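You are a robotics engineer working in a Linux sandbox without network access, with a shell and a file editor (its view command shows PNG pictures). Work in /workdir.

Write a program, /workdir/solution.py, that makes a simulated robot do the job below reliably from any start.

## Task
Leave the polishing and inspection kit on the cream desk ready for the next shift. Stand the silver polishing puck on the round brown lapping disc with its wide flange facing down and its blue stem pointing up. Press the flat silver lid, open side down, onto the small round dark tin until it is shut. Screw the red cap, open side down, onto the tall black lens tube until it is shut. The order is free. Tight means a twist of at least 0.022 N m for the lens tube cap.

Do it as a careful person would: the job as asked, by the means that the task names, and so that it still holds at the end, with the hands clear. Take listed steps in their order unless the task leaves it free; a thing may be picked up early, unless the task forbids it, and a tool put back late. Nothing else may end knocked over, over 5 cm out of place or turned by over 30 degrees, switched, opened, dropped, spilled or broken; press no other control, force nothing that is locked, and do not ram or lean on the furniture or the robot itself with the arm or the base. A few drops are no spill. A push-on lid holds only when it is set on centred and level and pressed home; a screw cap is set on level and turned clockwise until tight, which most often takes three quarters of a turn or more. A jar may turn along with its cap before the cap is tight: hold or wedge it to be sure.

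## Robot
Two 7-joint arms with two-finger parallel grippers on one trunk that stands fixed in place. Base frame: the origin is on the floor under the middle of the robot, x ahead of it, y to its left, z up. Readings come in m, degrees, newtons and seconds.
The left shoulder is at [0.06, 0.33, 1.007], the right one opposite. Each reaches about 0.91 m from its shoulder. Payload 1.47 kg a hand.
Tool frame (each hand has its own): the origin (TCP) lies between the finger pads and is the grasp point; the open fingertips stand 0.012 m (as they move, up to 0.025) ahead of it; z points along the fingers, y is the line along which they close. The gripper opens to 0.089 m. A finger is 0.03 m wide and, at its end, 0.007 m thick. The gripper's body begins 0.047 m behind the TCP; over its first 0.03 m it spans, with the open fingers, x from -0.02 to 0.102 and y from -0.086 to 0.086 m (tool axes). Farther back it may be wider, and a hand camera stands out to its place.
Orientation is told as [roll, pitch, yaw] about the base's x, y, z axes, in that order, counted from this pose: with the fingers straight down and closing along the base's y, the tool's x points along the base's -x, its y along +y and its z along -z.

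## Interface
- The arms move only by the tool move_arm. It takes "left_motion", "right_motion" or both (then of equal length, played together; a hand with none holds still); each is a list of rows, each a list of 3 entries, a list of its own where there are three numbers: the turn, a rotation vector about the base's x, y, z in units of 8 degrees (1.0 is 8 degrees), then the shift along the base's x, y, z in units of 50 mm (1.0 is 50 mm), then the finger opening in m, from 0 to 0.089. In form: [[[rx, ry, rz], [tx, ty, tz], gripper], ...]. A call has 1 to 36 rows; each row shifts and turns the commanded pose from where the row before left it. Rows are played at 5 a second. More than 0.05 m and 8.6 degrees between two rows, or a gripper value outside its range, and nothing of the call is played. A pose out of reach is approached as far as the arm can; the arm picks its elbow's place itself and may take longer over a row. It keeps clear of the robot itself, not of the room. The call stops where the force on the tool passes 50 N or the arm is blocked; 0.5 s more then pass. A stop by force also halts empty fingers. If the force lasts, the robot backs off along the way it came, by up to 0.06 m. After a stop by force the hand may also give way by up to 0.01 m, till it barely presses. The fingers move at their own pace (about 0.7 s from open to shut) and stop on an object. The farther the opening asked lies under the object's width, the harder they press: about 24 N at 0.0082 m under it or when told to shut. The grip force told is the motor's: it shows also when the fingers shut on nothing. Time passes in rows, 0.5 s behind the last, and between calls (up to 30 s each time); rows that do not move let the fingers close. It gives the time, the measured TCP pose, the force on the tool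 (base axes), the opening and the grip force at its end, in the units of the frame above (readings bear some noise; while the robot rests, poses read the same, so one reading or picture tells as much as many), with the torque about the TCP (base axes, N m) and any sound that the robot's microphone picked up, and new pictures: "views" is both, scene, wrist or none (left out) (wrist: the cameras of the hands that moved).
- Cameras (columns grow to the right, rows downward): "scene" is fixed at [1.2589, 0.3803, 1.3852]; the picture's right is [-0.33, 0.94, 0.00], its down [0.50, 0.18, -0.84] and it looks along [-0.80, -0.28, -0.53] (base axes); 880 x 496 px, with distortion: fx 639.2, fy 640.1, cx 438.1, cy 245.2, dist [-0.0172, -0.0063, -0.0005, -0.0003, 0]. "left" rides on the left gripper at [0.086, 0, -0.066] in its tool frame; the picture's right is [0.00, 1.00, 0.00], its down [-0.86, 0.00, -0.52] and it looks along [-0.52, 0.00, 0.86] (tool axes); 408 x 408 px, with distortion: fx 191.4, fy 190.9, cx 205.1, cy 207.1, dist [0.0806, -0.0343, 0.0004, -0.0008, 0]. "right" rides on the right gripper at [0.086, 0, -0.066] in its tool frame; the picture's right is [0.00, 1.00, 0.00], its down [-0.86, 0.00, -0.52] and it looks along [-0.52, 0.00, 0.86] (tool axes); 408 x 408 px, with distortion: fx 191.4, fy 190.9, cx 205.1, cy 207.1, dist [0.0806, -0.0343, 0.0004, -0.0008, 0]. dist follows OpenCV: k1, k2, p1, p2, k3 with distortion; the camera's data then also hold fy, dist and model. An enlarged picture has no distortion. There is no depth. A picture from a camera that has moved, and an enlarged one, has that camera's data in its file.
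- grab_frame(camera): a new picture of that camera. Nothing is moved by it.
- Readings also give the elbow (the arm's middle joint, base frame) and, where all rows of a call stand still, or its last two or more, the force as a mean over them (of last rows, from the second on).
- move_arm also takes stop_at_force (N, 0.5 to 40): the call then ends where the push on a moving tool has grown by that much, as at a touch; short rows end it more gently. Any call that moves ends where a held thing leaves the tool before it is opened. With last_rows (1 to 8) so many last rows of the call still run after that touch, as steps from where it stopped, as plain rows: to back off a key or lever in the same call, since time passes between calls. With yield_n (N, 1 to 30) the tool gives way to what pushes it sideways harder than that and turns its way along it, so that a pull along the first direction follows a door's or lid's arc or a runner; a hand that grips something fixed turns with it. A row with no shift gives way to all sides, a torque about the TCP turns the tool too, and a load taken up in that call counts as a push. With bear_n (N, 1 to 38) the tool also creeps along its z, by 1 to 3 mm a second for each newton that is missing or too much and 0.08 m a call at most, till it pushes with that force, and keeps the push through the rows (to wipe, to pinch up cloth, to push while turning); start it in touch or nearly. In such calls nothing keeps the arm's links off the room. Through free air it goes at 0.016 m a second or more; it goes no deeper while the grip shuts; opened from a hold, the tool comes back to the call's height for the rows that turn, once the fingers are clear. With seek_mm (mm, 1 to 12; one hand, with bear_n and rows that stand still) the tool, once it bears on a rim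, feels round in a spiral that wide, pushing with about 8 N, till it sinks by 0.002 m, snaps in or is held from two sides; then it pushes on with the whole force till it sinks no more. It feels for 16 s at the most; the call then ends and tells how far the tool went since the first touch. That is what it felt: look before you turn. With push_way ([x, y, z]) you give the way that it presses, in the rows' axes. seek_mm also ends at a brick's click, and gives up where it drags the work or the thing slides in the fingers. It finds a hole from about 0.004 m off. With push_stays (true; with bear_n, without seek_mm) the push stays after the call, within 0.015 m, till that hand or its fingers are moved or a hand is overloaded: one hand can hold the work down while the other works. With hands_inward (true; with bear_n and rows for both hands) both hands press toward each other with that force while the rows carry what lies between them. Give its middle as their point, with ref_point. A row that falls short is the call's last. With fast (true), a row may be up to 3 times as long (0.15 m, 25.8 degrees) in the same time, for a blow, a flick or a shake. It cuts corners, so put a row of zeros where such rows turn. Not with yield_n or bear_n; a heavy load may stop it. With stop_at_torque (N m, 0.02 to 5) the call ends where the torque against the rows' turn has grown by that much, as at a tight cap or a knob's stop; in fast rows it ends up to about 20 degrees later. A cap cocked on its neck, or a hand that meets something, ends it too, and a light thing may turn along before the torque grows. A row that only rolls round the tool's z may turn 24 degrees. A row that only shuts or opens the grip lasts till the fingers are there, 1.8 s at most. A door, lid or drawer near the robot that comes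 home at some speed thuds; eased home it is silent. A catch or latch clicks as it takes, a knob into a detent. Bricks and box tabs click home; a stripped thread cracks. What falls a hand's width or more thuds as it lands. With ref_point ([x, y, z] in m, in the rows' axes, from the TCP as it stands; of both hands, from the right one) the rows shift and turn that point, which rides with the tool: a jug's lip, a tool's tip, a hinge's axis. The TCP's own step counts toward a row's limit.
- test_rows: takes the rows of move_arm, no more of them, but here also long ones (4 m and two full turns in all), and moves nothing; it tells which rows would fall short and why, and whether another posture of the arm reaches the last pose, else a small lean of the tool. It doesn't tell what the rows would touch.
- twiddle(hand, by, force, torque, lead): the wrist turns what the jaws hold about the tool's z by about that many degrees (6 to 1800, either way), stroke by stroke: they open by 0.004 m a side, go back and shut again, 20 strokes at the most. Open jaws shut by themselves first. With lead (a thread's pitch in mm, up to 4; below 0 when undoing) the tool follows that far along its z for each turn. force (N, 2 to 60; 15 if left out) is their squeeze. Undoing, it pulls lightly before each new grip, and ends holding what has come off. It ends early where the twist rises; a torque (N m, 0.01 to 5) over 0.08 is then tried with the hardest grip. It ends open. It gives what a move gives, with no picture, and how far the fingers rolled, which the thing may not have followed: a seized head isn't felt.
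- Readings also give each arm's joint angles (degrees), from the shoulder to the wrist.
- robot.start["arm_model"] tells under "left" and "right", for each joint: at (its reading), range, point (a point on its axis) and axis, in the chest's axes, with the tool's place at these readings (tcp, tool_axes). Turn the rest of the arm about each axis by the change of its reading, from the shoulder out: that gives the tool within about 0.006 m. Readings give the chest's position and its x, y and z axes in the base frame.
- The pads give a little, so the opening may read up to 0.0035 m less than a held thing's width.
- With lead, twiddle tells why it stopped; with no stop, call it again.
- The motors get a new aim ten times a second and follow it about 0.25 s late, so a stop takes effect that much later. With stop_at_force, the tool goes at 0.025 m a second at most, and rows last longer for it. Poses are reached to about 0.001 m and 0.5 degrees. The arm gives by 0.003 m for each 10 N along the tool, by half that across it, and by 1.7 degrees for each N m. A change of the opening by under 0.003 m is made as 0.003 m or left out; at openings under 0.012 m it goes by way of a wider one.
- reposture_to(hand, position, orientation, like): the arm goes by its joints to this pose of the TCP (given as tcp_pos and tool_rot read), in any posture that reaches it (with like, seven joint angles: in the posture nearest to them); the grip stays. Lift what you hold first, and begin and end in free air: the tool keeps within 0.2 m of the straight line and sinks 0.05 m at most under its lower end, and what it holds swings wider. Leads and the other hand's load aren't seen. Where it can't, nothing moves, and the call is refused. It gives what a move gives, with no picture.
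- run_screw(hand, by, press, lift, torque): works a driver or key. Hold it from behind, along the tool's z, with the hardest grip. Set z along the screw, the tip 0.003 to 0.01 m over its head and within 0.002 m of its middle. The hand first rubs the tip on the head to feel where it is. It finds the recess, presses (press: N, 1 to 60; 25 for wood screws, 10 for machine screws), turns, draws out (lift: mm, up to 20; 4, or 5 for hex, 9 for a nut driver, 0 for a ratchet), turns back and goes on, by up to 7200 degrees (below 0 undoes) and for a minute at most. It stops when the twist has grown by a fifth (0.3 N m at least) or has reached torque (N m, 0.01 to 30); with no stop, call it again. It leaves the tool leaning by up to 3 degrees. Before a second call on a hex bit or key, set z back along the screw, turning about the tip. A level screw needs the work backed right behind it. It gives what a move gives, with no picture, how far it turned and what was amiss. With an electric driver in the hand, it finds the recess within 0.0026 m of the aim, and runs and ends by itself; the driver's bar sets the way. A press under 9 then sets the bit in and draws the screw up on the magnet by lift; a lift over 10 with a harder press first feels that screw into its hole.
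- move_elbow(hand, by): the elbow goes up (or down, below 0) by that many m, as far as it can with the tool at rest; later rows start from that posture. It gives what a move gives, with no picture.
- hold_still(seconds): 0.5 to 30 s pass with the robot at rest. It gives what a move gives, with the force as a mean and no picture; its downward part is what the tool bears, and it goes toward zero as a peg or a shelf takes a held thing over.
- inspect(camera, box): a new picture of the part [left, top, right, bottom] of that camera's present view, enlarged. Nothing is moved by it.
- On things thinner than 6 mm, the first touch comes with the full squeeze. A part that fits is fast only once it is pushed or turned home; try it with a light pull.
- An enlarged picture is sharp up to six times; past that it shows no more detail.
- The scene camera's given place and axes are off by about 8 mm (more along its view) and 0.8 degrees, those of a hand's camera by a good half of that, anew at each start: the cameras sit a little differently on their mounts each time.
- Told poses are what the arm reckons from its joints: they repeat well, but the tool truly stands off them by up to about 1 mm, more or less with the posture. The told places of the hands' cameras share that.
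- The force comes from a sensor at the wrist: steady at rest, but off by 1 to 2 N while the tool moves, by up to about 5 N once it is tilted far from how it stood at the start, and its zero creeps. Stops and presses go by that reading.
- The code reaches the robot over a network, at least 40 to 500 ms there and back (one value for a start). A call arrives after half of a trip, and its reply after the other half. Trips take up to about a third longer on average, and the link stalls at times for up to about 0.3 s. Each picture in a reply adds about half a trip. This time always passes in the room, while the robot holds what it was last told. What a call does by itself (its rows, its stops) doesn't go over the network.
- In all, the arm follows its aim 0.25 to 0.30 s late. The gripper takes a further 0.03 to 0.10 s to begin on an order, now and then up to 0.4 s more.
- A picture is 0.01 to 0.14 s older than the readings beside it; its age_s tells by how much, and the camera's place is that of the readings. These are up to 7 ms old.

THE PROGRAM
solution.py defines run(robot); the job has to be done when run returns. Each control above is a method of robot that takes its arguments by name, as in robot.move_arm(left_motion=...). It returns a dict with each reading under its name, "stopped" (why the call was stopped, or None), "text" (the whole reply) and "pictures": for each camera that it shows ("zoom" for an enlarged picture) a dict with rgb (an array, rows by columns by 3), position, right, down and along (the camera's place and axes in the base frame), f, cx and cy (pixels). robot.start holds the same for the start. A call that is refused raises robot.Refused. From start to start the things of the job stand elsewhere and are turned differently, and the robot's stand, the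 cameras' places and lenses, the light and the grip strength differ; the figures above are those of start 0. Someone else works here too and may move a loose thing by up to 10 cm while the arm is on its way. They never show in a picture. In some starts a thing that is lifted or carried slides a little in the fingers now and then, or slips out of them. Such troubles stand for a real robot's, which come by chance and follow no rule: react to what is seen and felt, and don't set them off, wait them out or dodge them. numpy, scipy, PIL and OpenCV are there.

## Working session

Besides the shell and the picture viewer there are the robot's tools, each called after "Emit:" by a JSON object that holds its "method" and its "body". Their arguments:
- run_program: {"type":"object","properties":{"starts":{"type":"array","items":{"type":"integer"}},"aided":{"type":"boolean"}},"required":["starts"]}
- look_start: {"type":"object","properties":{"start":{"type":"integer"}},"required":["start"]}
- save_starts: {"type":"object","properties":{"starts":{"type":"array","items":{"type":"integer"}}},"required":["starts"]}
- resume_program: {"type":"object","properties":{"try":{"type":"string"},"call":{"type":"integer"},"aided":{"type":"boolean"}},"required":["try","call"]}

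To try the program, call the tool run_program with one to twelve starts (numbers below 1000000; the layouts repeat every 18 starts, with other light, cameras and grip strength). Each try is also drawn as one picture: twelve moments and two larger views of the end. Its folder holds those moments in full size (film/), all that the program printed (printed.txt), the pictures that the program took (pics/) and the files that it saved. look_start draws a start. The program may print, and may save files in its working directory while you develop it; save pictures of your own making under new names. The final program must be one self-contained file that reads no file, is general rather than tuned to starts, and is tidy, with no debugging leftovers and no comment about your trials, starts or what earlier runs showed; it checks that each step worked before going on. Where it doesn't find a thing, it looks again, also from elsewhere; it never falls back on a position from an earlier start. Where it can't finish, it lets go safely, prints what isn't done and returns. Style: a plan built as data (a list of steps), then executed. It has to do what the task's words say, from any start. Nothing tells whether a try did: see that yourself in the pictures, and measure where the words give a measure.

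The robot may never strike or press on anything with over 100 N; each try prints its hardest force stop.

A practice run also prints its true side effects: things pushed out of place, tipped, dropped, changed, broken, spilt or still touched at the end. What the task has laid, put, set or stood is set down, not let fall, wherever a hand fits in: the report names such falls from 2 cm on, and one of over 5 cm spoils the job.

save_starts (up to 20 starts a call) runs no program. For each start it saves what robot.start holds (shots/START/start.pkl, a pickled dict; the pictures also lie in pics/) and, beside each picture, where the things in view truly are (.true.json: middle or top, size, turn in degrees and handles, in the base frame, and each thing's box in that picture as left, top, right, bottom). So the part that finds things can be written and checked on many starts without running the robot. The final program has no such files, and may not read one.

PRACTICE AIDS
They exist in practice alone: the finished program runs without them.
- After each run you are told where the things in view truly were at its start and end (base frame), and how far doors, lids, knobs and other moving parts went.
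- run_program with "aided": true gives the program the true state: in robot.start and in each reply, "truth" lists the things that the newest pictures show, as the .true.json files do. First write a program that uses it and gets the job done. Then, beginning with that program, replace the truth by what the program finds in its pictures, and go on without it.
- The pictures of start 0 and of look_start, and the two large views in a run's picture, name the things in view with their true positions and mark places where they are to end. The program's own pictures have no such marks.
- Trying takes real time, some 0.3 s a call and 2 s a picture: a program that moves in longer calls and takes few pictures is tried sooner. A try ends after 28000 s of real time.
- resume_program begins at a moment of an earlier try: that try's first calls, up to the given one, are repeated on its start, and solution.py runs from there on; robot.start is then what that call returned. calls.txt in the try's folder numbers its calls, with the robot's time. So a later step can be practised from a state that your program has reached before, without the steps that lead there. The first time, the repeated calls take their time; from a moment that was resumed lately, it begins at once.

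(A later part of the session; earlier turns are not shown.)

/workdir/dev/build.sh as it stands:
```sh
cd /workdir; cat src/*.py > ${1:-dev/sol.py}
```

```bash
cd /workdir && cat src/60_job.py
```

```text
# ------------------------------------------------------------------------------------ the job

class Job:
    """Carries out the steps of a plan with both hands."""

    def __init__(self, robot, plan):
        self.pending = list(plan)
        self.hands = [Hand(robot, name) for name in SIDES]
        self.desk = Desk()
        self.faults = (Trouble, robot.Refused, ValueError, cv2.error)
        self.surveys = itertools.count()
        self.surveyed = False
        self.felt_heights = []
        self.lifted = set()
        self.threaded = 0

    def run(self):
        """Goes through the pending steps in rounds; a step that meets trouble waits for the next."""
        self.clear(*self.hands)
        for _ in range(ROUNDS):
            for step in list(self.pending):
                try:
                    self.perform(step)
                    self.pending.remove(step)
                    print(f"done: {step.words}")
                except self.faults as trouble:
                    print(f"trouble while trying to {step.words}: {trouble}")
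                    self.surveyed = False
                self.clear(*self.hands)
        for step in self.pending:
            print(f"not done: {step.words}")

    def perform(self, step):
        """Looks at the thing, and sets it on its target again until it is centred and finished.
        One that was lifted and never let go has fallen, and is set down anew wherever it lies."""
        if not self.surveyed:
            self.survey()
        for name in (step.thing, step.onto):
            if name not in self.desk.places:
                raise Trouble(f"the {name} was not found")
        for _ in range(5):
            hand, pose = self.choose_grip(step)
            self.clear(*[other for other in self.hands if other is not hand])
            hand.grip(GRIPS[step.thing].opening)
            self.hover(hand, shifted(pose, HOVER * UP))
            upside_down = self.locate(hand, step.thing).shows_hollow(SHAPES[step.thing])
            seated = self.desk.centred(step) and not upside_down and step.thing not in self.lifted
            if seated and getattr(self, step.finish)(hand, step):
                return
            self.take(hand, step.thing, *pose[3:])
            if upside_down:
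                self.turn_over(hand)
            else:
                self.set_on(hand, step)
        raise Trouble(f"the {step.thing} does not seat on the {step.onto}")

    # Getting about

    def unfold(self, hand):
        """Lifts a hand from wherever it is and draws it back to the trunk, without a map."""
        hand.play(between(hand.pose, at_height(hand.pose, max(hand.tcp[2], 0.95)), 0.035))
        hand.play(between(hand.pose, np.r_[min(hand.tcp[0], 0.45), hand.tcp[1], 1.12, hand.pose[3:]], 0.035))
        hand.play(between(hand.pose, np.r_[0.42, 0.36 * hand.side, 1.17, hand.pose[3:]], 0.035))

    def parked(self, hand):
        return np.linalg.norm(hand.ready_pose(PARK * hand.side)[:3] - hand.tcp) < 0.01

    def in_the_way(self, hand, *without):
        return self.desk.obstacles(*without, hand.load and hand.load.name)

    def go(self, hand, goal):
        """Takes a hand to a pose: high above the small things if empty, as low as can be if not."""
        if self.parked(hand):
            hand.repose(hand.ready_pose(hand.bearing(goal)))
        lowest = goal[2] if hand.load else max(self.desk.height + TRANSIT, min(goal[2], hand.tcp[2]))
        hand.move(*route(self.in_the_way(hand), hand, goal, lowest, self.desk.front()))

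    def hover(self, hand, pose):
        """Goes to this pose, or as far above it as leaves room all round."""
        obstacles = self.in_the_way(hand)
        options = [hand.drawn_in(shifted(pose, rise * UP)) for rise in np.arange(0, 0.12, 0.01)]
        self.go(hand, next((option for option in options
                            if clearance(obstacles, hand, option, hand.gap, hand.load) > MARGIN), options[-1]))

    def clear(self, *hands):
        """Puts back what these hands still hold and parks them; if that fails, by the plainest way."""
        for hand, plain in itertools.product(hands, (False, False, True, True)):
            try:
                if hand.load:
                    self.put_down(hand, hand.pose if plain else hand.load.source)
                if self.parked(hand):
                    continue
                if plain or self.desk.height is None:
                    self.unfold(hand)
                else:
                    self.go(hand, hand.ready_pose(hand.bearing(hand.tcp)))
                hand.repose(hand.ready_pose(PARK * hand.side))
            except self.faults as trouble:
                print(f"trouble while clearing the {hand.name} hand: {trouble}")
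                self.surveyed = False

    # Finding the things

    def survey(self):
        """Sweeps both cameras over the desk; each is calibrated the first time."""
        wanted = [step for step in self.pending if not self.desk.raised(step.thing)]
        number = next(self.surveys)
        self.desk.digest([self.sweep(hand, number) for hand in self.hands], wanted)
        if any(hand.mount is None for hand in self.hands):
            for hand in self.hands:
                if hand.mount is None:
                    self.calibrate(hand)
            self.level(np.mean([hand.fit_mount() for hand in self.hands]))
            self.desk.digest([self.sweep(hand, number) for hand in self.hands], wanted)
        self.surveyed = True

    def sweep(self, hand, number):
        """Views from a zigzag of stations, which lie elsewhere from one survey to the next."""
        stations = [np.array([0.43 + 0.06 * ((k + number) % 2), hand.side * (0.02 + 0.07 * k),
                              1.19 + 0.02 * (number % 3), 0, 48]) for k in range(8)]
        hand.opening, views = 0.0, []
        hand.repose(hand.ready_pose(hand.bearing(stations[0])))
        for station in stations:
            hand.move(station)
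            views.append(hand.look())
        hand.move(hand.ready_pose(PARK * hand.side))
        return views

    def calibrate(self, hand):
        """Looks at the most accessible thing from several sides to learn the camera's true mount."""
        obstacles, options = self.desk.obstacles(), []
        for (name, foot), middle in itertools.product(self.desk.places.items(), (0, -40, 40)):
            poses = [pose_for(foot + SHAPES[name].height * UP, offset, hand.bearing(foot) + middle + swing, tilt)
                     for swing, tilt, offset in CALIBRATION_VIEWS]
            poses = [pose for pose in poses if hand.reaches(pose) and clearance(obstacles, hand, pose, 0.05) > 0.03]
            merit = len(poses) + MARKS[name] - np.linalg.norm(foot - hand.shoulder)
            options.append((merit - 2 * len(self.desk.doubts[name]), name, poses))
        _, name, poses = max(options, key=lambda option: option[0], default=(0, None, []))
        if len(poses) < 4:
            raise Trouble(f"the {hand.name} camera has nothing to be calibrated on")
        hand.grip(0.05)
        hand.sightings, foot = [], self.desk.places[name]
        try:
            for pose in poses:
                self.go(hand, pose)
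                hand.sightings.append(hand.measure(name, foot, 0.028, 0.02))
                if hand.sightings[-1].support < FAIR_FIT:
                    raise Trouble(f"the {hand.name} camera does not see the {name}")
                foot = np.mean([sighting.foot for sighting in hand.sightings], 0)
            hand.fit_mount()
        except Trouble:
            self.desk.doubts[name].append(foot)
            raise
        self.clear(hand)

    def level(self, height):
        """Takes a better height of the desk, which also pins down how the cameras sit."""
        self.desk.level(height)
        for hand in self.hands:
            hand.fit_mount(height)

    def locate(self, hand, name):
        """Measures a thing at its known place from close by. After a poor fit it looks again from
        higher up; two poor fits count only if they agree."""
        place, good = self.desk.places[name], SHAPES[name].support
        sighting = first = hand.measure(name, place, 0.012)
        if first.support < good:
            hand.move(hand.drawn_in(shifted(hand.pose, 0.025 * UP)))
            second = hand.measure(name, place, 0.02)
            agree = np.linalg.norm((second.foot - first.foot)[:2]) < 0.0016
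            sighting = max(first, second, key=lambda each: each.support)
            if sighting.support < (FAIR_FIT if agree else good):
                raise self.desk.lose(name)
        self.desk.places[name] = at_height(sighting.foot, place[2])
        return sighting

    # Taking and setting down

    def choose_grip(self, step):
        """The hand and pose that take the thing so that it can also be set on its target."""
        grip, best = GRIPS[step.thing], (-np.inf, None, None)
        source, target = self.desk.places[step.thing], self.desk.seat(step)
        at_target = self.desk.obstacles(step.thing, step.onto)
        at_source = at_target if self.desk.raised(step.thing) else self.desk.obstacles(step.thing)
        for hand, tilt in itertools.product(self.hands, grip.tilts):
            merit, pose = best_stance(at_source, hand, source, grip.offset(tilt), tilt, grip.opening)
            merit += best_stance(at_target, hand, target, grip.offset(tilt), tilt, grip.opening)[0]
            merit -= np.linalg.norm(target - hand.shoulder) + 0.2 * self.parked(hand)
            best = max(best, (merit, hand, pose), key=lambda option: option[0])
        if best[1] is None:
            raise Trouble(f"no grip takes the {step.thing} to the {step.onto}")
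        return best[1:]

    def take(self, hand, name, heading, tilt):
        """Comes down round a measured thing from above and shuts the fingers on it. A flat thing
        on the desk is taken as low as can be, so the fingertips feel for the desk first."""
        grip, foot = GRIPS[name], self.desk.places[name]
        pose = pose_for(foot, grip.offset(tilt), heading, tilt)
        feels = grip.tips < 0.005 and foot[2] < self.desk.height + 0.01
        hand.move(hand.drawn_in(at_height(pose, hand.tcp[2])))
        if feels:
            touch = foot[2] + tip_ahead(hand.gap) * np.cos(np.radians(tilt)) + 0.016 * abs(np.sin(np.radians(tilt)))
            if not hand.touch_down(at_height(pose, touch), 0.007):
                raise self.desk.lose(name)
            foot, pose = foot + (hand.tcp[2] - touch) * UP, shifted(pose, (hand.tcp[2] - touch) * UP)
        else:
            pose[2] -= 0.002
            hand.move(pose, guarded=True)
        hand.settle(pose)
        self.clasp(hand, name, foot)
        if feels and not self.desk.raised(name):
            self.felt_heights.append(foot[2])
            self.level(min(self.felt_heights))

    def clasp(self, hand, name, foot):
        """Shuts the fingers, and checks by their opening that they hold the thing."""
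        hand.grip(0.0)
        if abs(hand.gap - GRIPS[name].width) > 0.004:
            hand.grip(GRIPS[name].opening)
            raise self.desk.lose(name)
        hand.load = Load(name, (foot - hand.tcp) @ hand.axes * [1, 0, 1], hand.pose)
        self.lifted.add(name)

    def set_on(self, hand, step):
        """Carries the held thing to its target, measures that, sets the thing on it and lets go."""
        grip = GRIPS[step.thing]
        _, pose = best_stance(self.in_the_way(hand, step.onto), hand, self.desk.seat(step), hand.load.offset,
                              hand.pose[4], grip.opening)
        if pose is None:
            raise Trouble(f"there is no room for the hand at the {step.onto}")
        self.hover(hand, shifted(pose, (slack(step.thing) + 1.2 * MARGIN) * UP - grip.short * heading_way(pose[3])))
        self.locate(hand, step.onto)
        self.land(hand, step, *pose[3:])
        self.release(hand)

    def land(self, hand, step, heading, tilt):
        """Brings the held thing over its seat and lowers it until it touches."""
        seat = self.desk.places[step.thing] = self.desk.seat(step)
        pose = pose_for(seat, hand.load.offset, heading, tilt)
        hand.move(hand.drawn_in(at_height(pose, hand.tcp[2])))
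        if not hand.touch_down(pose, slack(step.thing) + 0.004):
            raise self.desk.lose(step.onto)

    def release(self, hand):
        name, hand.load = hand.load.name, None
        self.lifted.remove(name)
        hand.grip(GRIPS[name].opening)

    def put_down(self, hand, pose):
        """Takes the held thing over to this pose and lowers it until it rests on something."""
        name = hand.load.name
        if pose is not hand.pose:
            self.go(hand, hand.drawn_in(at_height(pose, max(hand.tcp[2], pose[2] + slack(name) + MARGIN))))
        drop = hand.load_foot()[2] - self.desk.height
        hand.touch_down(shifted(hand.pose, -drop * UP), drop)
        foot = hand.load_foot()
        self.desk.places[name] = foot if foot[2] > self.desk.height + slack(name) else at_height(foot, self.desk.height)
        self.release(hand)

    def turn_over(self, hand):
        """Puts the held thing down at a roomy spot and turns it over there in two quarter turns."""
        name, lift = hand.load.name, 0.02 * UP
        spot, heading = room_to_turn(self.in_the_way(hand), hand, name, at_height(hand.load_foot(), self.desk.height),
                                     self.desk.front())
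        self.put_down(hand, pose_for(spot, hand.load.offset, heading, hand.pose[4]))
        for start, end in quarter_turns(name, self.desk.places[name], heading):
            hand.move(shifted(hand.pose, lift), shifted(start, lift))
            hand.touch_down(start, 0.006)
            hand.move(shifted(hand.pose, 0.002 * UP))
            self.clasp(hand, name, self.desk.places[name])
            hand.move(shifted(hand.pose, lift), shifted(end, lift))
            hand.touch_down(end, 0.008)
            self.release(hand)

    # Finishing a step: the hand hovers over the centred thing; the result is whether it holds

    def leave(self, hand, step):
        """Makes sure that the target is still under the thing."""
        self.locate(hand, step.onto)
        return self.desk.centred(step)

    def press(self, hand, step):
        """Presses the lid's middle with the shut fingers, harder each time, until it snaps."""
        above, heading, tilt = hand.pose[2:]
        tip = [-0.013 * np.sign(tilt) * (abs(tilt) > 1.5), 0, tip_ahead(0)]
        hand.grip(0.0)
        if not hand.touch_down(pose_for(self.desk.top_of(step.thing), tip, heading, tilt), 0.005):
            raise self.desk.lose(step.thing)
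        for force in (10, 18, 25, 32, 38):
            hand.bear([hand.pose] * 10, force)
            shut = any(each.heard_snap for each in self.hands)
            if shut:
                break
        hand.move(shifted(hand.pose, -0.03 * hand.push_way()))
        hand.move(at_height(hand.pose, above))
        hand.grip(GRIPS[step.thing].opening)
        self.locate(hand, step.thing)
        return shut

    def free_headings(self, hand, step):
        """The first and last heading between which the hand can turn clockwise round the cap."""
        obstacles, grip = self.desk.obstacles(step.thing, step.onto), GRIPS[step.thing]
        foot, (start, tilt) = self.desk.places[step.thing], hand.pose[3:]

        def last(heading, way):
            pose = pose_for(foot, grip.offset(tilt), heading + way, tilt)
            free = all(hand.reaches(place) and clearance(obstacles, hand, place, grip.opening) > MARGIN
                       for place in (pose, shifted(pose, 0.03 * UP)))
            return last(heading + way, way) if free else heading

        return last(start, 5), last(start, -5)

    def screw(self, hand, step):
        """Turns the cap clockwise in strokes, bearing down so that the desk holds the tube. The cap
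        is shut when it has run freely on the thread and then takes the wanted twist; one that binds
        at once has missed the thread."""
        first, last = self.free_headings(hand, step)
        offset, tilt = GRIPS[step.thing].offset(hand.pose[4]), hand.pose[4]
        for _ in range(int(800 / max(first - last, 40)) + 3):
            force = BEAR * (1.6 if self.threaded > 450 else 1)
            hand.move(*hand.round_about(offset, first))
            self.locate(hand, step.thing)
            self.take(hand, step.thing, first, tilt)
            hand.bear([hand.pose] * 8, force)
            binds = hand.bear(hand.round_about(hand.load.offset, last), force, stop_at_torque=TIGHT)["stopped"]
            self.threaded += first - hand.pose[3]
            missed = binds and self.threaded < FREE_RUN
            tight = binds and not missed and hand.pose[3] > last + 15 and hand.try_twist(15, force) >= TIGHT
            hand.ease_off()
            self.desk.places[step.thing][:2] = self.desk.places[step.onto][:2] = hand.load_foot()[:2]
            self.release(hand)
            hand.move(hand.drawn_in(shifted(hand.pose, 0.04 * UP)))
            if missed:
                self.threaded = 0
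            if missed or tight:
                self.locate(hand, step.thing)
                return tight
        raise Trouble("the cap does not come tight")


def run(robot):
    Job(robot, PLAN).run()
```

```bash
cd /workdir && sh dev/build.sh solution.py && python3 -c "import ast;ast.parse(open('solution.py').read())" && wc -l solution.py && tail -5 solution.py && grep -n "open(\|truth\|pickle" solution.py; cp -r src old/src_g
```

```text
1206 solution.py
        raise Trouble("the cap does not come tight")


def run(robot):
    Job(robot, PLAN).run()
```

Emit:
{"method": "run_program", "body": {"starts": [140,141,142,143,144,145,146,147,148,149,150,151]}}

```text
start 140: the program ran to its end; ended at 409 s after 214 calls; force stops 0; side effects: none; picture: runs/036_start140/film.png
truly, at the start (base frame, m): polishing puck middle [0.586, 0.3, 0.771], turned -7.0 degrees; lapping disc middle [0.675, 0.165, 0.752], turned 123.0 degrees; gel tin middle [0.545, 0.062, 0.758], turned -105.0 degrees; extra long lens tube middle [0.729, -0.329, 0.8], turned -145.0 degrees; microscope head middle [0.762, 0.363, 1.02], slid to 0.0238 (shut 0.0, open 0.024); stereo microscope power button middle [0.633, 0.433, 0.778], slid to -0.0 (shut 0.0, open 0.002); stereo microscope middle [0.766, 0.363, 0.916], turned -90.0 degrees; microscope focus knob middle [0.866, 0.325, 0.9], turned to 297.5 degrees (shut 0.0, open 300.0); lens tube cap middle [0.57, -0.239, 0.756], turned -90.0 degrees; mounted lens middle [0.6, 0.503, 0.756], turned -90.0 degrees; gel tin lid middle [0.58, -0.059, 0.752], turned -90.0 degrees; parts box middle [0.76, -0.039, 0.775], turned -90.0 degrees; lens case middle [0.655, -0.33, 0.761], turned -90.0 degrees; parts box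 middle [0.672, -0.451, 0.8], turned -96.0 degrees; tied patch cord middle [0.918, 0.097, 0.755], turned -95.0 degrees
truly, at the end (base frame, m): polishing puck middle [0.676, 0.166, 0.775], turned 1.0 degrees; lapping disc middle [0.675, 0.165, 0.752], turned 123.0 degrees; gel tin middle [0.546, 0.062, 0.758], turned -104.0 degrees; extra long lens tube middle [0.73, -0.327, 0.8], turned -161.0 degrees; mounted lens middle [0.6, 0.503, 0.756], turned -90.0 degrees; microscope head middle [0.762, 0.363, 1.02], slid to 0.0238 (shut 0.0, open 0.024); parts box middle [0.672, -0.451, 0.8], turned -96.0 degrees; microscope zoom knob middle [0.786, 0.41, 1.01], turned to 0.0 degrees (shut 0.0, open 120.0); lens tube cap middle [0.73, -0.327, 0.856], turned -115.0 degrees; lens case middle [0.655, -0.33, 0.761], turned -90.0 degrees
truly, parts that move: microscope head slides from 0 (shut) to 24 (open) mm: 23.8 at the start, 23.8 to 23.8 on the way, 23.8 at the end; stereo microscope power button slides from 0 (shut) to 2 (open) mm: -0 at the start, -0 to -0 on the way, -0 at the end; microscope focus knob turns from 0 (shut) to 300 (open) degrees: 297.5 at the start, 297.5 to 297.5 on the way, 297.5 at the end; microscope zoom knob turns from 0 (shut) to 120 (open) degrees: 0 at the start, 0 to 0 on the way, 0 at the end
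done: press the lid onto the tin
done: screw the cap onto the lens tube
done: stand the puck on the lapping disc

start 141: the program ran to its end; ended at 384 s after 215 calls; force stops 0; side effects: none; picture: runs/036_start141/film.png
truly, at the start (base frame, m): polishing puck middle [0.649, 0.14, 0.771], turned 1.0 degrees; lapping disc middle [0.756, 0.155, 0.752], turned 173.0 degrees; gel tin middle [0.597, -0.027, 0.758], turned 74.0 degrees; extra long lens tube middle [0.591, -0.212, 0.8], turned 10.0 degrees; lens tube cap middle [0.529, -0.35, 0.756], turned -90.0 degrees; mounted lens middle [0.6, 0.503, 0.756], turned -90.0 degrees; gel tin lid middle [0.539, -0.17, 0.752], turned -90.0 degrees; spare lamp supply current dial middle [0.444, 0.863, 0.848], turned to 0.0 degrees (shut 0.0, open 180.0); stereo microscope power button middle [0.633, 0.433, 0.778], slid to -0.0 (shut 0.0, open 0.002); spare amplifier middle [0.62, 0.89, 1.03], turned -108.0 degrees; microscope head middle [0.762, 0.363, 1.02], slid to 0.0238 (shut 0.0, open 0.024); lens case middle [0.614, -0.441, 0.761], turned -90.0 degrees
truly, at the end (base frame, m): polishing puck middle [0.756, 0.155, 0.775], turned 5.0 degrees; lapping disc middle [0.756, 0.155, 0.752], turned 173.0 degrees; gel tin middle [0.596, -0.027, 0.758], turned 73.0 degrees; extra long lens tube middle [0.591, -0.212, 0.8], turned 7.0 degrees; parts box middle [0.631, -0.562, 0.8], turned -96.0 degrees; mounted lens middle [0.6, 0.503, 0.756], turned -90.0 degrees; lens case middle [0.614, -0.441, 0.761], turned -90.0 degrees; microscope head middle [0.762, 0.363, 1.02], slid to 0.0238 (shut 0.0, open 0.024); microscope zoom knob middle [0.786, 0.41, 1.01], turned to 0.0 degrees (shut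 0.0, open 120.0); lens tube cap middle [0.591, -0.212, 0.856], turned -78.0 degrees
truly, parts that move: spare lamp supply current dial turns from 0 (shut) to 180 (open) degrees: 0 at the start, 0 to 0 on the way, 0 at the end; stereo microscope power button slides from 0 (shut) to 2 (open) mm: -0 at the start, -0 to -0 on the way, -0 at the end; microscope head slides from 0 (shut) to 24 (open) mm: 23.8 at the start, 23.8 to 23.8 on the way, 23.8 at the end; microscope zoom knob turns from 0 (shut) to 120 (open) degrees: 0 at the start, 0 to 0 on the way, 0 at the end; microscope focus knob turns from 0 (shut) to 300 (open) degrees: 297.5 at the start, 297.5 to 297.5 on the way, 297.5 at the end
done: press the lid onto the tin
done: screw the cap onto the lens tube
done: stand the puck on the lapping disc

start 142: the program ran to its end; ended at 561 s after 263 calls; force stops 0; side effects: none; picture: runs/036_start142/film.png
truly, at the start (base frame, m): polishing puck middle [0.753, 0.151, 0.771], turned -35.0 degrees; lapping disc middle [0.635, 0.129, 0.752], turned -5.0 degrees; gel tin middle [0.627, -0.006, 0.758], turned 171.0 degrees; extra long lens tube middle [0.544, -0.163, 0.8], turned -109.0 degrees; lens tube cap middle [0.57, -0.28, 0.756], turned -90.0 degrees; gel tin lid middle [0.58, -0.1, 0.752], turned -90.0 degrees; spare lamp supply current dial middle [0.444, 0.863, 0.848], turned to 0.0 degrees (shut 0.0, open 180.0); mounted lens middle [0.6, 0.503, 0.756], turned -90.0 degrees; spare amplifier middle [0.62, 0.89, 1.03], turned -108.0 degrees; lens case middle [0.655, -0.371, 0.761], turned -90.0 degrees; stereo microscope power button middle [0.633, 0.433, 0.778], slid to -0.0 (shut 0.0, open 0.002); microscope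 head middle [0.762, 0.363, 1.02], slid to 0.0238 (shut 0.0, open 0.024); parts box middle [0.76, -0.08, 0.775], turned -90.0 degrees
truly, at the end (base frame, m): polishing puck middle [0.634, 0.128, 0.775], turned -40.0 degrees; lapping disc middle [0.635, 0.129, 0.752], turned -5.0 degrees; gel tin middle [0.627, -0.007, 0.758], turned 171.0 degrees; extra long lens tube middle [0.543, -0.165, 0.8], turned -121.0 degrees; mounted lens middle [0.6, 0.503, 0.756], turned -90.0 degrees; microscope head middle [0.762, 0.363, 1.02], slid to 0.0238 (shut 0.0, open 0.024); parts box middle [0.672, -0.492, 0.8], turned -96.0 degrees; microscope zoom knob middle [0.786, 0.41, 1.01], turned to 0.0 degrees (shut 0.0, open 120.0); lens tube cap middle [0.543, -0.165, 0.856], turned -91.0 degrees; lens case middle [0.655, -0.371, 0.761], turned -90.0 degrees; spare lamp supply current dial middle [0.444, 0.863, 0.848], turned to 0.0 degrees (shut 0.0, open 180.0)
truly, parts that move: spare lamp supply current dial turns from 0 (shut) to 180 (open) degrees: 0 at the start, 0 to 0 on the way, 0 at the end; stereo microscope power button slides from 0 (shut) to 2 (open) mm: -0 at the start, -0 to -0 on the way, -0 at the end; microscope head slides from 0 (shut) to 24 (open) mm: 23.8 at the start, 23.8 to 23.8 on the way, 23.8 at the end; microscope zoom knob turns from 0 (shut) to 120 (open) degrees: 0 at the start, 0 to 0 on the way, 0 at the end; microscope focus knob turns from 0 (shut) to 300 (open) degrees: 297.5 at the start, 297.5 to 297.5 on the way, 297.5 at the end
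trouble while trying to press the lid onto the tin: the lid slipped out of the fingers
done: screw the cap onto the lens tube
done: stand the puck on the lapping disc
done: press the lid onto the tin

start 143: the program ran to its end; ended at 400 s after 215 calls; force stops 0; side effects: none; picture: runs/036_start143/film.png
truly, at the start (base frame, m): polishing puck middle [0.695, -0.083, 0.771], turned -91.0 degrees; lapping disc middle [0.683, 0.131, 0.752], turned 159.0 degrees; gel tin middle [0.589, -0.107, 0.758], turned 88.0 degrees; extra long lens tube middle [0.673, -0.45, 0.8], turned -7.0 degrees; lens tube cap middle [0.67, -0.35, 0.756], turned -90.0 degrees; gel tin lid middle [0.68, -0.17, 0.752], turned -90.0 degrees; microscope head middle [0.762, 0.363, 1.02], slid to 0.0238 (shut 0.0, open 0.024); lens case middle [0.755, -0.441, 0.761], turned -90.0 degrees; stereo microscope power button middle [0.633, 0.433, 0.778], slid to -0.0 (shut 0.0, open 0.002)
truly, at the end (base frame, m): polishing puck middle [0.683, 0.131, 0.775], turned -76.0 degrees; lapping disc middle [0.683, 0.131, 0.752], turned 159.0 degrees; gel tin middle [0.589, -0.108, 0.758], turned 88.0 degrees; extra long lens tube middle [0.675, -0.451, 0.8], turned -25.0 degrees; lens tube cap middle [0.675, -0.451, 0.856], turned -167.0 degrees; mounted lens middle [0.6, 0.503, 0.756], turned -90.0 degrees; microscope head middle [0.762, 0.363, 1.02], slid to 0.0238 (shut 0.0, open 0.024); microscope zoom knob middle [0.786, 0.41, 1.01], turned to 0.0 degrees (shut 0.0, open 120.0)
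truly, parts that move: microscope head slides from 0 (shut) to 24 (open) mm: 23.8 at the start, 23.8 to 23.8 on the way, 23.8 at the end; stereo microscope power button slides from 0 (shut) to 2 (open) mm: -0 at the start, -0 to -0 on the way, -0 at the end; microscope zoom knob turns from 0 (shut) to 120 (open) degrees: 0 at the start, 0 to 0 on the way, 0 at the end; microscope focus knob turns from 0 (shut) to 300 (open) degrees: 297.5 at the start, 297.5 to 297.5 on the way, 297.5 at the end
done: press the lid onto the tin
done: screw the cap onto the lens tube
done: stand the puck on the lapping disc

start 144: the program ran to its end; ended at 415 s after 211 calls; force stops 0; side effects: none; picture: runs/036_start144/film.png
truly, at the start (base frame, m): polishing puck middle [0.727, 0.172, 0.771], turned 160.0 degrees; lapping disc middle [0.556, 0.165, 0.752], turned 98.0 degrees; gel tin middle [0.657, 0.057, 0.758], turned -41.0 degrees; extra long lens tube middle [0.599, -0.352, 0.8], turned -142.0 degrees; mounted lens middle [0.6, 0.503, 0.756], turned -90.0 degrees; spare amplifier middle [0.62, 0.89, 1.03], turned -108.0 degrees; stereo microscope power button middle [0.633, 0.433, 0.778], slid to -0.0 (shut 0.0, open 0.002); microscope zoom knob middle [0.786, 0.41, 1.01], turned to 0.0 degrees (shut 0.0, open 120.0); gel tin lid middle [0.525, -0.17, 0.752], turned -90.0 degrees; lens tube cap middle [0.515, -0.35, 0.756], turned -90.0 degrees; spare lamp supply middle [0.62, 0.89, 0.85], turned -108.0 degrees; microscope head middle [0.762, 0.363, 1.02], slid to 0.0238 (shut 0.0, open 0.024); lens case middle [0.6, -0.441, 0.761], turned -90.0 degrees; stereo microscope middle [0.766, 0.363, 0.916], turned -90.0 degrees; parts box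 middle [0.705, -0.15, 0.775], turned -90.0 degrees
truly, at the end (base frame, m): polishing puck middle [0.557, 0.165, 0.775], turned -159.0 degrees; lapping disc middle [0.556, 0.165, 0.752], turned 98.0 degrees; gel tin middle [0.657, 0.056, 0.758], turned -40.0 degrees; extra long lens tube middle [0.602, -0.343, 0.8], turned -159.0 degrees; lens tube cap middle [0.602, -0.343, 0.856], turned 36.0 degrees; parts box middle [0.617, -0.562, 0.8], turned -96.0 degrees; lens case middle [0.6, -0.441, 0.761], turned -90.0 degrees; mounted lens middle [0.6, 0.503, 0.756], turned -90.0 degrees; microscope head middle [0.762, 0.363, 1.02], slid to 0.0238 (shut 0.0, open 0.024); microscope zoom knob middle [0.786, 0.41, 1.01], turned to 0.0 degrees (shut 0.0, open 120.0)
truly, parts that move: stereo microscope power button slides from 0 (shut) to 2 (open) mm: -0 at the start, -0 to -0 on the way, -0 at the end; microscope zoom knob turns from 0 (shut) to 120 (open) degrees: 0 at the start, 0 to 0 on the way, 0 at the end; microscope head slides from 0 (shut) to 24 (open) mm: 23.8 at the start, 23.8 to 23.8 on the way, 23.8 at the end; microscope focus knob turns from 0 (shut) to 300 (open) degrees: 297.5 at the start, 297.5 to 297.5 on the way, 297.5 at the end
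done: press the lid onto the tin
done: screw the cap onto the lens tube
done: stand the puck on the lapping disc

start 145: the program ran to its end; ended at 1151 s after 672 calls; force stops 0; side effects: none; picture: runs/036_start145/film.png
truly, at the start (base frame, m): polishing puck middle [0.784, 0.145, 0.771], turned -16.0 degrees; lapping disc middle [0.6, 0.134, 0.752], turned 26.0 degrees; gel tin middle [0.629, -0.114, 0.758], turned -2.0 degrees; extra long lens tube middle [0.53, -0.153, 0.8], turned 148.0 degrees; spare amplifier middle [0.62, 0.89, 1.03], turned -108.0 degrees; spare lamp supply current dial middle [0.444, 0.863, 0.848], turned to 0.0 degrees (shut 0.0, open 180.0); lens tube cap middle [0.627, -0.35, 0.756], turned -90.0 degrees; mounted lens middle [0.6, 0.503, 0.756], turned -90.0 degrees; gel tin lid middle [0.637, -0.17, 0.752], turned -90.0 degrees; spare lamp supply middle [0.62, 0.89, 0.85], turned -108.0 degrees; stereo microscope power button middle [0.633, 0.433, 0.778], slid to -0.0 (shut 0.0, open 0.002); lens case middle [0.712, -0.441, 0.761], turned -90.0 degrees; microscope head middle [0.762, 0.363, 1.02], slid to 0.0238 (shut 0.0, open 0.024); parts box middle [0.729, -0.562, 0.8], turned -96.0 degrees; parts box middle [0.817, -0.15, 0.775], turned -90.0 degrees
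truly, at the end (base frame, m): polishing puck middle [0.601, 0.135, 0.775], turned -21.0 degrees; lapping disc middle [0.6, 0.134, 0.752], turned 26.0 degrees; gel tin middle [0.629, -0.114, 0.758], turned -2.0 degrees; extra long lens tube middle [0.532, -0.153, 0.8], turned 140.0 degrees; mounted lens middle [0.6, 0.503, 0.756], turned -90.0 degrees; microscope head middle [0.762, 0.363, 1.02], slid to 0.0238 (shut 0.0, open 0.024); microscope zoom knob middle [0.786, 0.41, 1.01], turned to 0.0 degrees (shut 0.0, open 120.0); lens tube cap middle [0.532, -0.153, 0.856], turned -77.0 degrees; parts box middle [0.729, -0.562, 0.8], turned -96.0 degrees; spare lamp supply current dial middle [0.444, 0.863, 0.848], turned to 0.0 degrees (shut 0.0, open 180.0); lens case middle [0.712, -0.441, 0.761], turned -90.0 degrees
truly, parts that move: spare lamp supply current dial turns from 0 (shut) to 180 (open) degrees: 0 at the start, 0 to 0 on the way, 0 at the end; stereo microscope power button slides from 0 (shut) to 2 (open) mm: -0 at the start, -0 to -0 on the way, -0 at the end; microscope head slides from 0 (shut) to 24 (open) mm: 23.8 at the start, 23.8 to 23.8 on the way, 23.8 at the end; microscope zoom knob turns from 0 (shut) to 120 (open) degrees: 0 at the start, 0 to 0 on the way, 0 at the end
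trouble while trying to press the lid onto the tin: the lid slipped out of the fingers
done: screw the cap onto the lens tube
done: stand the puck on the lapping disc
trouble while trying to press the lid onto the tin: the lid is not where it was expected
trouble while trying to press the lid onto the tin: the lid is not where it was expected
trouble while trying to press the lid onto the tin: the lid is not where it was expected
trouble while trying to press the lid onto the tin: the lid is not where it was expected
trouble while trying to press the lid onto the tin: the lid is not where it was expected
trouble while trying to press the lid onto the tin: the lid is not where it was expected
trouble while trying to press the lid onto the tin: the lid is not where it was expected
trouble while trying to press the lid onto the tin: the lid is not where it was expected
trouble while trying to press the lid onto the tin: the lid is not where it was expected
trouble while trying to press the lid onto the tin: the lid is not where it was expected
trouble while trying to press the lid onto the tin: the lid was not found
not done: press the lid onto the tin

start 146: the program ran to its end; ended at 430 s after 228 calls; force stops 0; side effects: none; picture: runs/036_start146/film.png
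truly, at the start (base frame, m): polishing puck middle [0.849, -0.042, 0.771], turned -38.0 degrees; lapping disc middle [0.702, 0.092, 0.752], turned 6.0 degrees; gel tin middle [0.652, -0.096, 0.758], turned 34.0 degrees; extra long lens tube middle [0.598, -0.381, 0.8], turned 85.0 degrees; mounted lens middle [0.65, 0.453, 0.756], turned -90.0 degrees; spare amplifier middle [0.67, 0.84, 1.03], turned -108.0 degrees; stereo microscope power button middle [0.683, 0.383, 0.778], slid to -0.0 (shut 0.0, open 0.002); spare lamp supply middle [0.67, 0.84, 0.85], turned -108.0 degrees; microscope zoom knob middle [0.836, 0.36, 1.01], turned to 0.0 degrees (shut 0.0, open 120.0); microscope head middle [0.812, 0.313, 1.02], slid to 0.0238 (shut 0.0, open 0.024); lens tube cap middle [0.691, -0.4, 0.756], turned -90.0 degrees; stereo microscope middle [0.816, 0.313, 0.916], turned -90.0 degrees; gel tin lid middle [0.701, -0.22, 0.752], turned -90.0 degrees
truly, at the end (base frame, m): polishing puck middle [0.702, 0.091, 0.775], turned 4.0 degrees; lapping disc middle [0.702, 0.092, 0.752], turned 6.0 degrees; gel tin middle [0.652, -0.097, 0.758], turned 34.0 degrees; extra long lens tube middle [0.605, -0.396, 0.8], turned 55.0 degrees; lens tube cap middle [0.605, -0.396, 0.856], turned -149.0 degrees; spare lamp supply current dial middle [0.494, 0.813, 0.848], turned to 0.0 degrees (shut 0.0, open 180.0); mounted lens middle [0.65, 0.453, 0.756], turned -90.0 degrees; spare amplifier middle [0.67, 0.84, 1.03], turned -108.0 degrees; microscope head middle [0.812, 0.313, 1.02], slid to 0.0238 (shut 0.0, open 0.024)
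truly, parts that move: stereo microscope power button slides from 0 (shut) to 2 (open) mm: -0 at the start, -0 to -0 on the way, -0 at the end; microscope zoom knob turns from 0 (shut) to 120 (open) degrees: 0 at the start, 0 to 0 on the way, 0 at the end; microscope head slides from 0 (shut) to 24 (open) mm: 23.8 at the start, 23.8 to 23.8 on the way, 23.8 at the end; spare lamp supply current dial turns from 0 (shut) to 180 (open) degrees: 0 at the start, 0 to 0 on the way, 0 at the end; microscope focus knob turns from 0 (shut) to 300 (open) degrees: 297.5 at the start, 297.5 to 297.5 on the way, 297.5 at the end
done: press the lid onto the tin
done: screw the cap onto the lens tube
done: stand the puck on the lapping disc

start 147: the program ran to its end; ended at 521 s after 255 calls; force stops 0; side effects: none; picture: runs/036_start147/film.png
truly, at the start (base frame, m): polishing puck middle [0.844, 0.125, 0.771], turned 77.0 degrees; lapping disc middle [0.653, 0.105, 0.752], turned -77.0 degrees; gel tin middle [0.641, -0.021, 0.758], turned 30.0 degrees; extra long lens tube middle [0.682, -0.524, 0.8], turned 70.0 degrees; gel tin lid middle [0.53, -0.22, 0.752], turned -90.0 degrees; lens tube cap middle [0.52, -0.4, 0.756], turned -90.0 degrees; mounted lens middle [0.6, 0.453, 0.756], turned -90.0 degrees; stereo microscope power button middle [0.633, 0.383, 0.778], slid to -0.0 (shut 0.0, open 0.002); spare lamp supply current dial middle [0.444, 0.813, 0.848], turned to 0.0 degrees (shut 0.0, open 180.0); lens case middle [0.605, -0.491, 0.761], turned -90.0 degrees; microscope head middle [0.762, 0.313, 1.02], slid to 0.0238 (shut 0.0, open 0.024); microscope zoom knob middle [0.786, 0.36, 1.01], turned to 0.0 degrees (shut 0.0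, open 120.0); spare amplifier middle [0.62, 0.84, 1.03], turned -108.0 degrees; parts box middle [0.71, -0.2, 0.775], turned -90.0 degrees; parts box middle [0.622, -0.612, 0.8], turned -96.0 degrees; spare lamp supply middle [0.62, 0.84, 0.85], turned -108.0 degrees
truly, at the end (base frame, m): polishing puck middle [0.652, 0.103, 0.775], turned 97.0 degrees; lapping disc middle [0.653, 0.105, 0.752], turned -77.0 degrees; gel tin middle [0.641, -0.021, 0.758], turned 30.0 degrees; extra long lens tube middle [0.678, -0.525, 0.8], turned 59.0 degrees; spare amplifier gain dial middle [0.445, 0.818, 1.028], turned to 0.0 degrees (shut 0.0, open 180.0); lens tube cap middle [0.678, -0.525, 0.856], turned -59.0 degrees; parts box middle [0.622, -0.612, 0.8], turned -96.0 degrees; lens case middle [0.605, -0.491, 0.761], turned -90.0 degrees; mounted lens middle [0.6, 0.453, 0.756], turned -90.0 degrees; spare lamp supply current dial middle [0.444, 0.813, 0.848], turned to 0.0 degrees (shut 0.0, open 180.0); microscope head middle [0.762, 0.313, 1.02], slid to 0.0238 (shut 0.0, open 0.024); microscope zoom knob middle [0.786, 0.36, 1.01], turned to 0.0 degrees (shut 0.0, open 120.0); spare amplifier middle [0.62, 0.84, 1.03], turned -108.0 degrees
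truly, parts that move: stereo microscope power button slides from 0 (shut) to 2 (open) mm: -0 at the start, -0 to -0 on the way, -0 at the end; spare lamp supply current dial turns from 0 (shut) to 180 (open) degrees: 0 at the start, 0 to 0 on the way, 0 at the end; microscope head slides from 0 (shut) to 24 (open) mm: 23.8 at the start, 23.8 to 23.8 on the way, 23.8 at the end; microscope zoom knob turns from 0 (shut) to 120 (open) degrees: 0 at the start, 0 to 0 on the way, 0 at the end; microscope focus knob turns from 0 (shut) to 300 (open) degrees: 297.5 at the start, 297.5 to 297.5 on the way, 297.5 at the end; spare amplifier gain dial turns from 0 (shut) to 180 (open) degrees: 0 at the start, 0 to 0 on the way, 0 at the end
done: press the lid onto the tin
done: screw the cap onto the lens tube
trouble while trying to stand the puck on the lapping disc: the puck is not where it was expected
done: stand the puck on the lapping disc

start 148: the program ran to its end; ended at 390 s after 213 calls; force stops 0; side effects: none; picture: runs/036_start148/film.png
truly, at the start (base frame, m): polishing puck middle [0.717, 0.125, 0.771], turned -87.0 degrees; lapping disc middle [0.589, 0.081, 0.752], turned -34.0 degrees; gel tin middle [0.64, -0.051, 0.758], turned -68.0 degrees; extra long lens tube middle [0.693, -0.203, 0.8], turned -117.0 degrees; lens tube cap middle [0.57, -0.235, 0.756], turned -90.0 degrees; gel tin lid middle [0.58, -0.055, 0.752], turned -90.0 degrees; lens case middle [0.655, -0.326, 0.761], turned -90.0 degrees; parts box middle [0.672, -0.447, 0.8], turned -96.0 degrees; microscope head middle [0.762, 0.363, 1.02], slid to 0.0238 (shut 0.0, open 0.024); parts box middle [0.76, -0.035, 0.775], turned -90.0 degrees
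truly, at the end (base frame, m): polishing puck middle [0.591, 0.081, 0.775], turned -25.0 degrees; lapping disc middle [0.589, 0.081, 0.752], turned -34.0 degrees; gel tin middle [0.641, -0.051, 0.758], turned -68.0 degrees; extra long lens tube middle [0.701, -0.198, 0.8], turned -129.0 degrees; mounted lens middle [0.6, 0.503, 0.756], turned -90.0 degrees; microscope head middle [0.762, 0.363, 1.02], slid to 0.0238 (shut 0.0, open 0.024); parts box middle [0.672, -0.447, 0.8], turned -96.0 degrees; microscope zoom knob middle [0.786, 0.41, 1.01], turned to 0.0 degrees (shut 0.0, open 120.0); lens case middle [0.655, -0.326, 0.761], turned -90.0 degrees
truly, parts that move: microscope head slides from 0 (shut) to 24 (open) mm: 23.8 at the start, 23.8 to 23.8 on the way, 23.8 at the end; stereo microscope power button slides from 0 (shut) to 2 (open) mm: -0 at the start, -0 to -0 on the way, -0 at the end; microscope zoom knob turns from 0 (shut) to 120 (open) degrees: 0 at the start, 0 to 0 on the way, 0 at the end
done: press the lid onto the tin
done: screw the cap onto the lens tube
done: stand the puck on the lapping disc

start 149: the program ran to its end; ended at 570 s after 308 calls; force stops 0; side effects: none; picture: runs/036_start149/film.png
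truly, at the start (base frame, m): polishing puck middle [0.699, 0.179, 0.771], turned 76.0 degrees; lapping disc middle [0.569, 0.187, 0.752], turned 92.0 degrees; gel tin middle [0.562, 0.07, 0.758], turned -73.0 degrees; extra long lens tube middle [0.57, -0.186, 0.8], turned -76.0 degrees; spare lamp supply current dial middle [0.444, 0.863, 0.848], turned to 0.0 degrees (shut 0.0, open 180.0); spare amplifier middle [0.62, 0.89, 1.03], turned -108.0 degrees; lens tube cap middle [0.57, -0.251, 0.756], turned -90.0 degrees; gel tin lid middle [0.58, -0.071, 0.752], turned -90.0 degrees; spare lamp supply middle [0.62, 0.89, 0.85], turned -108.0 degrees; mounted lens middle [0.6, 0.503, 0.756], turned -90.0 degrees; stereo microscope power button middle [0.633, 0.433, 0.778], slid to -0.0 (shut 0.0, open 0.002); lens case middle [0.655, -0.342, 0.761], turned -90.0 degrees; microscope zoom knob middle [0.786, 0.41, 1.01], turned to 0.0 degrees (shut 0.0, open 120.0); microscope head middle [0.762, 0.363, 1.02], slid to 0.0238 (shut 0.0, open 0.024); parts box middle [0.76, -0.051, 0.775], turned -90.0 degrees; parts box middle [0.672, -0.463, 0.8], turned -96.0 degrees
truly, at the end (base frame, m): polishing puck middle [0.567, 0.187, 0.775], turned -45.0 degrees; lapping disc middle [0.569, 0.187, 0.752], turned 92.0 degrees; gel tin middle [0.562, 0.069, 0.758], turned -73.0 degrees; extra long lens tube middle [0.571, -0.184, 0.8], turned -91.0 degrees; mounted lens middle [0.6, 0.503, 0.756], turned -90.0 degrees; microscope head middle [0.762, 0.363, 1.02], slid to 0.0238 (shut 0.0, open 0.024); parts box middle [0.672, -0.463, 0.8], turned -96.0 degrees; microscope zoom knob middle [0.786, 0.41, 1.01], turned to 0.0 degrees (shut 0.0, open 120.0); lens tube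 cap middle [0.571, -0.184, 0.856], turned -28.0 degrees; lens case middle [0.655, -0.342, 0.761], turned -90.0 degrees
truly, parts that move: spare lamp supply current dial turns from 0 (shut) to 180 (open) degrees: 0 at the start, 0 to 0 on the way, 0 at the end; stereo microscope power button slides from 0 (shut) to 2 (open) mm: -0 at the start, -0 to -0 on the way, -0 at the end; microscope zoom knob turns from 0 (shut) to 120 (open) degrees: 0 at the start, 0 to 0 on the way, 0 at the end; microscope head slides from 0 (shut) to 24 (open) mm: 23.8 at the start, 23.8 to 23.8 on the way, 23.8 at the end; microscope focus knob turns from 0 (shut) to 300 (open) degrees: 297.5 at the start, 297.5 to 297.5 on the way, 297.5 at the end
trouble while trying to press the lid onto the tin: the lid slipped out of the fingers
done: screw the cap onto the lens tube
trouble while trying to stand the puck on the lapping disc: the puck is not where it was expected
done: press the lid onto the tin
done: stand the puck on the lapping disc

start 150: the program ran to its end; ended at 539 s after 256 calls; force stops 0; side effects: none; picture: runs/036_start150/film.png
truly, at the start (base frame, m): polishing puck middle [0.819, 0.143, 0.771], turned 16.0 degrees; lapping disc middle [0.584, 0.123, 0.752], turned -94.0 degrees; gel tin middle [0.555, -0.117, 0.758], turned 39.0 degrees; extra long lens tube middle [0.642, -0.356, 0.8], turned -52.0 degrees; mounted lens middle [0.6, 0.503, 0.756], turned -90.0 degrees; lens tube cap middle [0.517, -0.35, 0.756], turned -90.0 degrees; stereo microscope power button middle [0.633, 0.433, 0.778], slid to -0.0 (shut 0.0, open 0.002); lens case middle [0.602, -0.441, 0.761], turned -90.0 degrees; spare amplifier middle [0.62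, 0.89, 1.03], turned -108.0 degrees; gel tin lid middle [0.527, -0.17, 0.752], turned -90.0 degrees; microscope head middle [0.762, 0.363, 1.02], slid to 0.0238 (shut 0.0, open 0.024); parts box middle [0.619, -0.562, 0.8], turned -96.0 degrees; spare lamp supply middle [0.62, 0.89, 0.85], turned -108.0 degrees; stereo microscope middle [0.766, 0.363, 0.916], turned -90.0 degrees; parts box middle [0.707, -0.15, 0.775], turned -90.0 degrees; microscope focus knob middle [0.866, 0.325, 0.9], turned to 297.5 degrees (shut 0.0, open 300.0)
truly, at the end (base frame, m): polishing puck middle [0.584, 0.124, 0.775], turned 12.0 degrees; lapping disc middle [0.584, 0.123, 0.752], turned -94.0 degrees; gel tin middle [0.555, -0.116, 0.758], turned 39.0 degrees; extra long lens tube middle [0.641, -0.354, 0.8], turned -68.0 degrees; lens tube cap middle [0.641, -0.354, 0.856], turned -134.0 degrees; parts box middle [0.619, -0.562, 0.8], turned -96.0 degrees; lens case middle [0.602, -0.441, 0.761], turned -90.0 degrees; mounted lens middle [0.6, 0.503, 0.756], turned -90.0 degrees; microscope head middle [0.762, 0.363, 1.02], slid to 0.0238 (shut 0.0, open 0.024); microscope zoom knob middle [0.786, 0.41, 1.01], turned to 0.0 degrees (shut 0.0, open 120.0); spare lamp supply current dial middle [0.444, 0.863, 0.848], turned to 0.0 degrees (shut 0.0, open 180.0)
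truly, parts that move: stereo microscope power button slides from 0 (shut) to 2 (open) mm: -0 at the start, -0 to -0 on the way, -0 at the end; microscope head slides from 0 (shut) to 24 (open) mm: 23.8 at the start, 23.8 to 23.8 on the way, 23.8 at the end; microscope focus knob turns from 0 (shut) to 300 (open) degrees: 297.5 at the start, 297.5 to 297.5 on the way, 297.5 at the end; microscope zoom knob turns from 0 (shut) to 120 (open) degrees: 0 at the start, 0 to 0 on the way, 0 at the end; spare lamp supply current dial turns from 0 (shut) to 180 (open) degrees: 0 at the start, 0 to 0 on the way, 0 at the end
done: press the lid onto the tin
done: screw the cap onto the lens tube
trouble while trying to stand the puck on the lapping disc: the puck is not where it was expected
done: stand the puck on the lapping disc

start 151: the program ran to its end; ended at 410 s after 216 calls; force stops 0; side effects: none; picture: runs/036_start151/film.png
truly, at the start (base frame, m): polishing puck middle [0.553, 0.066, 0.771], turned -107.0 degrees; lapping disc middle [0.68, 0.154, 0.752], turned 154.0 degrees; gel tin middle [0.646, -0.031, 0.758], turned -56.0 degrees; extra long lens tube middle [0.542, -0.047, 0.8], turned 70.0 degrees; lens tube cap middle [0.57, -0.27, 0.756], turned -90.0 degrees; microscope head middle [0.762, 0.363, 1.02], slid to 0.0238 (shut 0.0, open 0.024); gel tin lid middle [0.58, -0.09, 0.752], turned -90.0 degrees; lens case middle [0.655, -0.361, 0.761], turned -90.0 degrees; stereo microscope power button middle [0.633, 0.433, 0.778], slid to -0.0 (shut 0.0, open 0.002)
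truly, at the end (base frame, m): polishing puck middle [0.681, 0.155, 0.775], turned -95.0 degrees; lapping disc middle [0.68, 0.154, 0.752], turned 154.0 degrees; gel tin middle [0.647, -0.03, 0.758], turned -56.0 degrees; extra long lens tube middle [0.542, -0.044, 0.8], turned 65.0 degrees; mounted lens middle [0.6, 0.503, 0.756], turned -90.0 degrees; microscope head middle [0.762, 0.363, 1.02], slid to 0.0238 (shut 0.0, open 0.024); parts box middle [0.672, -0.481, 0.8], turned -96.0 degrees; microscope zoom knob middle [0.786, 0.41, 1.01], turned to 0.0 degrees (shut 0.0, open 120.0); lens case middle [0.655, -0.361, 0.761], turned -90.0 degrees
truly, parts that move: microscope head slides from 0 (shut) to 24 (open) mm: 23.8 at the start, 23.8 to 23.8 on the way, 23.8 at the end; stereo microscope power button slides from 0 (shut) to 2 (open) mm: -0 at the start, -0 to -0 on the way, -0 at the end; microscope zoom knob turns from 0 (shut) to 120 (open) degrees: 0 at the start, 0 to 0 on the way, 0 at the end; microscope focus knob turns from 0 (shut) to 300 (open) degrees: 297.5 at the start, 297.5 to 297.5 on the way, 297.5 at the end
done: press the lid onto the tin
done: screw the cap onto the lens tube
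done: stand the puck on the lapping disc
```

```bash
cd /workdir && ls runs/036_start145 runs/036_start145/film && ls runs/036_start145/pics | wc -l && sed -n 1,140p runs/036_start145/calls.txt | cut -c1-150 | sed -n 75,140p
```

```text
runs/036_start145:
calls.txt
film
film.png
pics
printed.txt
solution.py

runs/036_start145/film:
00_0s.png
01_27s.png
02_89s.png
03_120s.png
04_154s.png
05_245s.png
06_322s.png
07_453s.png
08_579s.png
09_737s.png
10_1033s.png
11_1151s.png
508
75 136.5 s move_arm
76 138.5 s reposture_to
77 140.9 s reposture_to
78 143.4 s move_arm
79 143.5 s grab_frame
80 144.8 s move_arm
81 144.9 s grab_frame
82 146.4 s move_arm
83 146.5 s grab_frame
84 147.8 s move_arm
85 147.9 s grab_frame
86 149.4 s move_arm
87 149.5 s grab_frame
88 150.8 s move_arm
89 150.9 s grab_frame
90 152.3 s move_arm
91 152.4 s grab_frame
92 153.7 s move_arm
93 153.8 s grab_frame
94 156.1 s move_arm
95 158.3 s reposture_to
96 161.6 s move_arm
97 161.7 s grab_frame
98 163.0 s move_arm
99 163.1 s grab_frame
100 165.2 s move_arm
101 165.3 s grab_frame
102 166.8 s move_arm
103 166.9 s grab_frame
104 168.2 s move_arm
105 168.3 s grab_frame
106 169.8 s move_arm
107 169.9 s grab_frame
108 171.2 s move_arm
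109 171.3 s grab_frame
110 173.4 s move_arm
111 173.6 s grab_frame
112 176.0 s move_arm
113 206.0 s move_arm
114 208.5 s reposture_to
115 214.2 s move_arm
116 214.3 s inspect
117 215.2 s move_arm
118 218.3 s move_arm
119 222.2 s move_arm
120 223.1 s move_arm
121 223.9 s move_arm
122 225.4 s move_arm
123 228.9 s move_arm
124 232.4 s move_arm
125 234.4 s reposture_to
126 236.7 s reposture_to
127 239.9 s move_arm
128 240.1 s grab_frame
129 242.2 s move_arm
130 242.3 s grab_frame
131 243.7 s move_arm
132 243.8 s grab_frame
133 245.3 s move_arm
134 245.4 s grab_frame
135 246.7 s move_arm
136 246.8 s grab_frame
137 248.3 s move_arm
138 248.4 s grab_frame
139 249.7 s move_arm
140 249.8 s grab_frame
```

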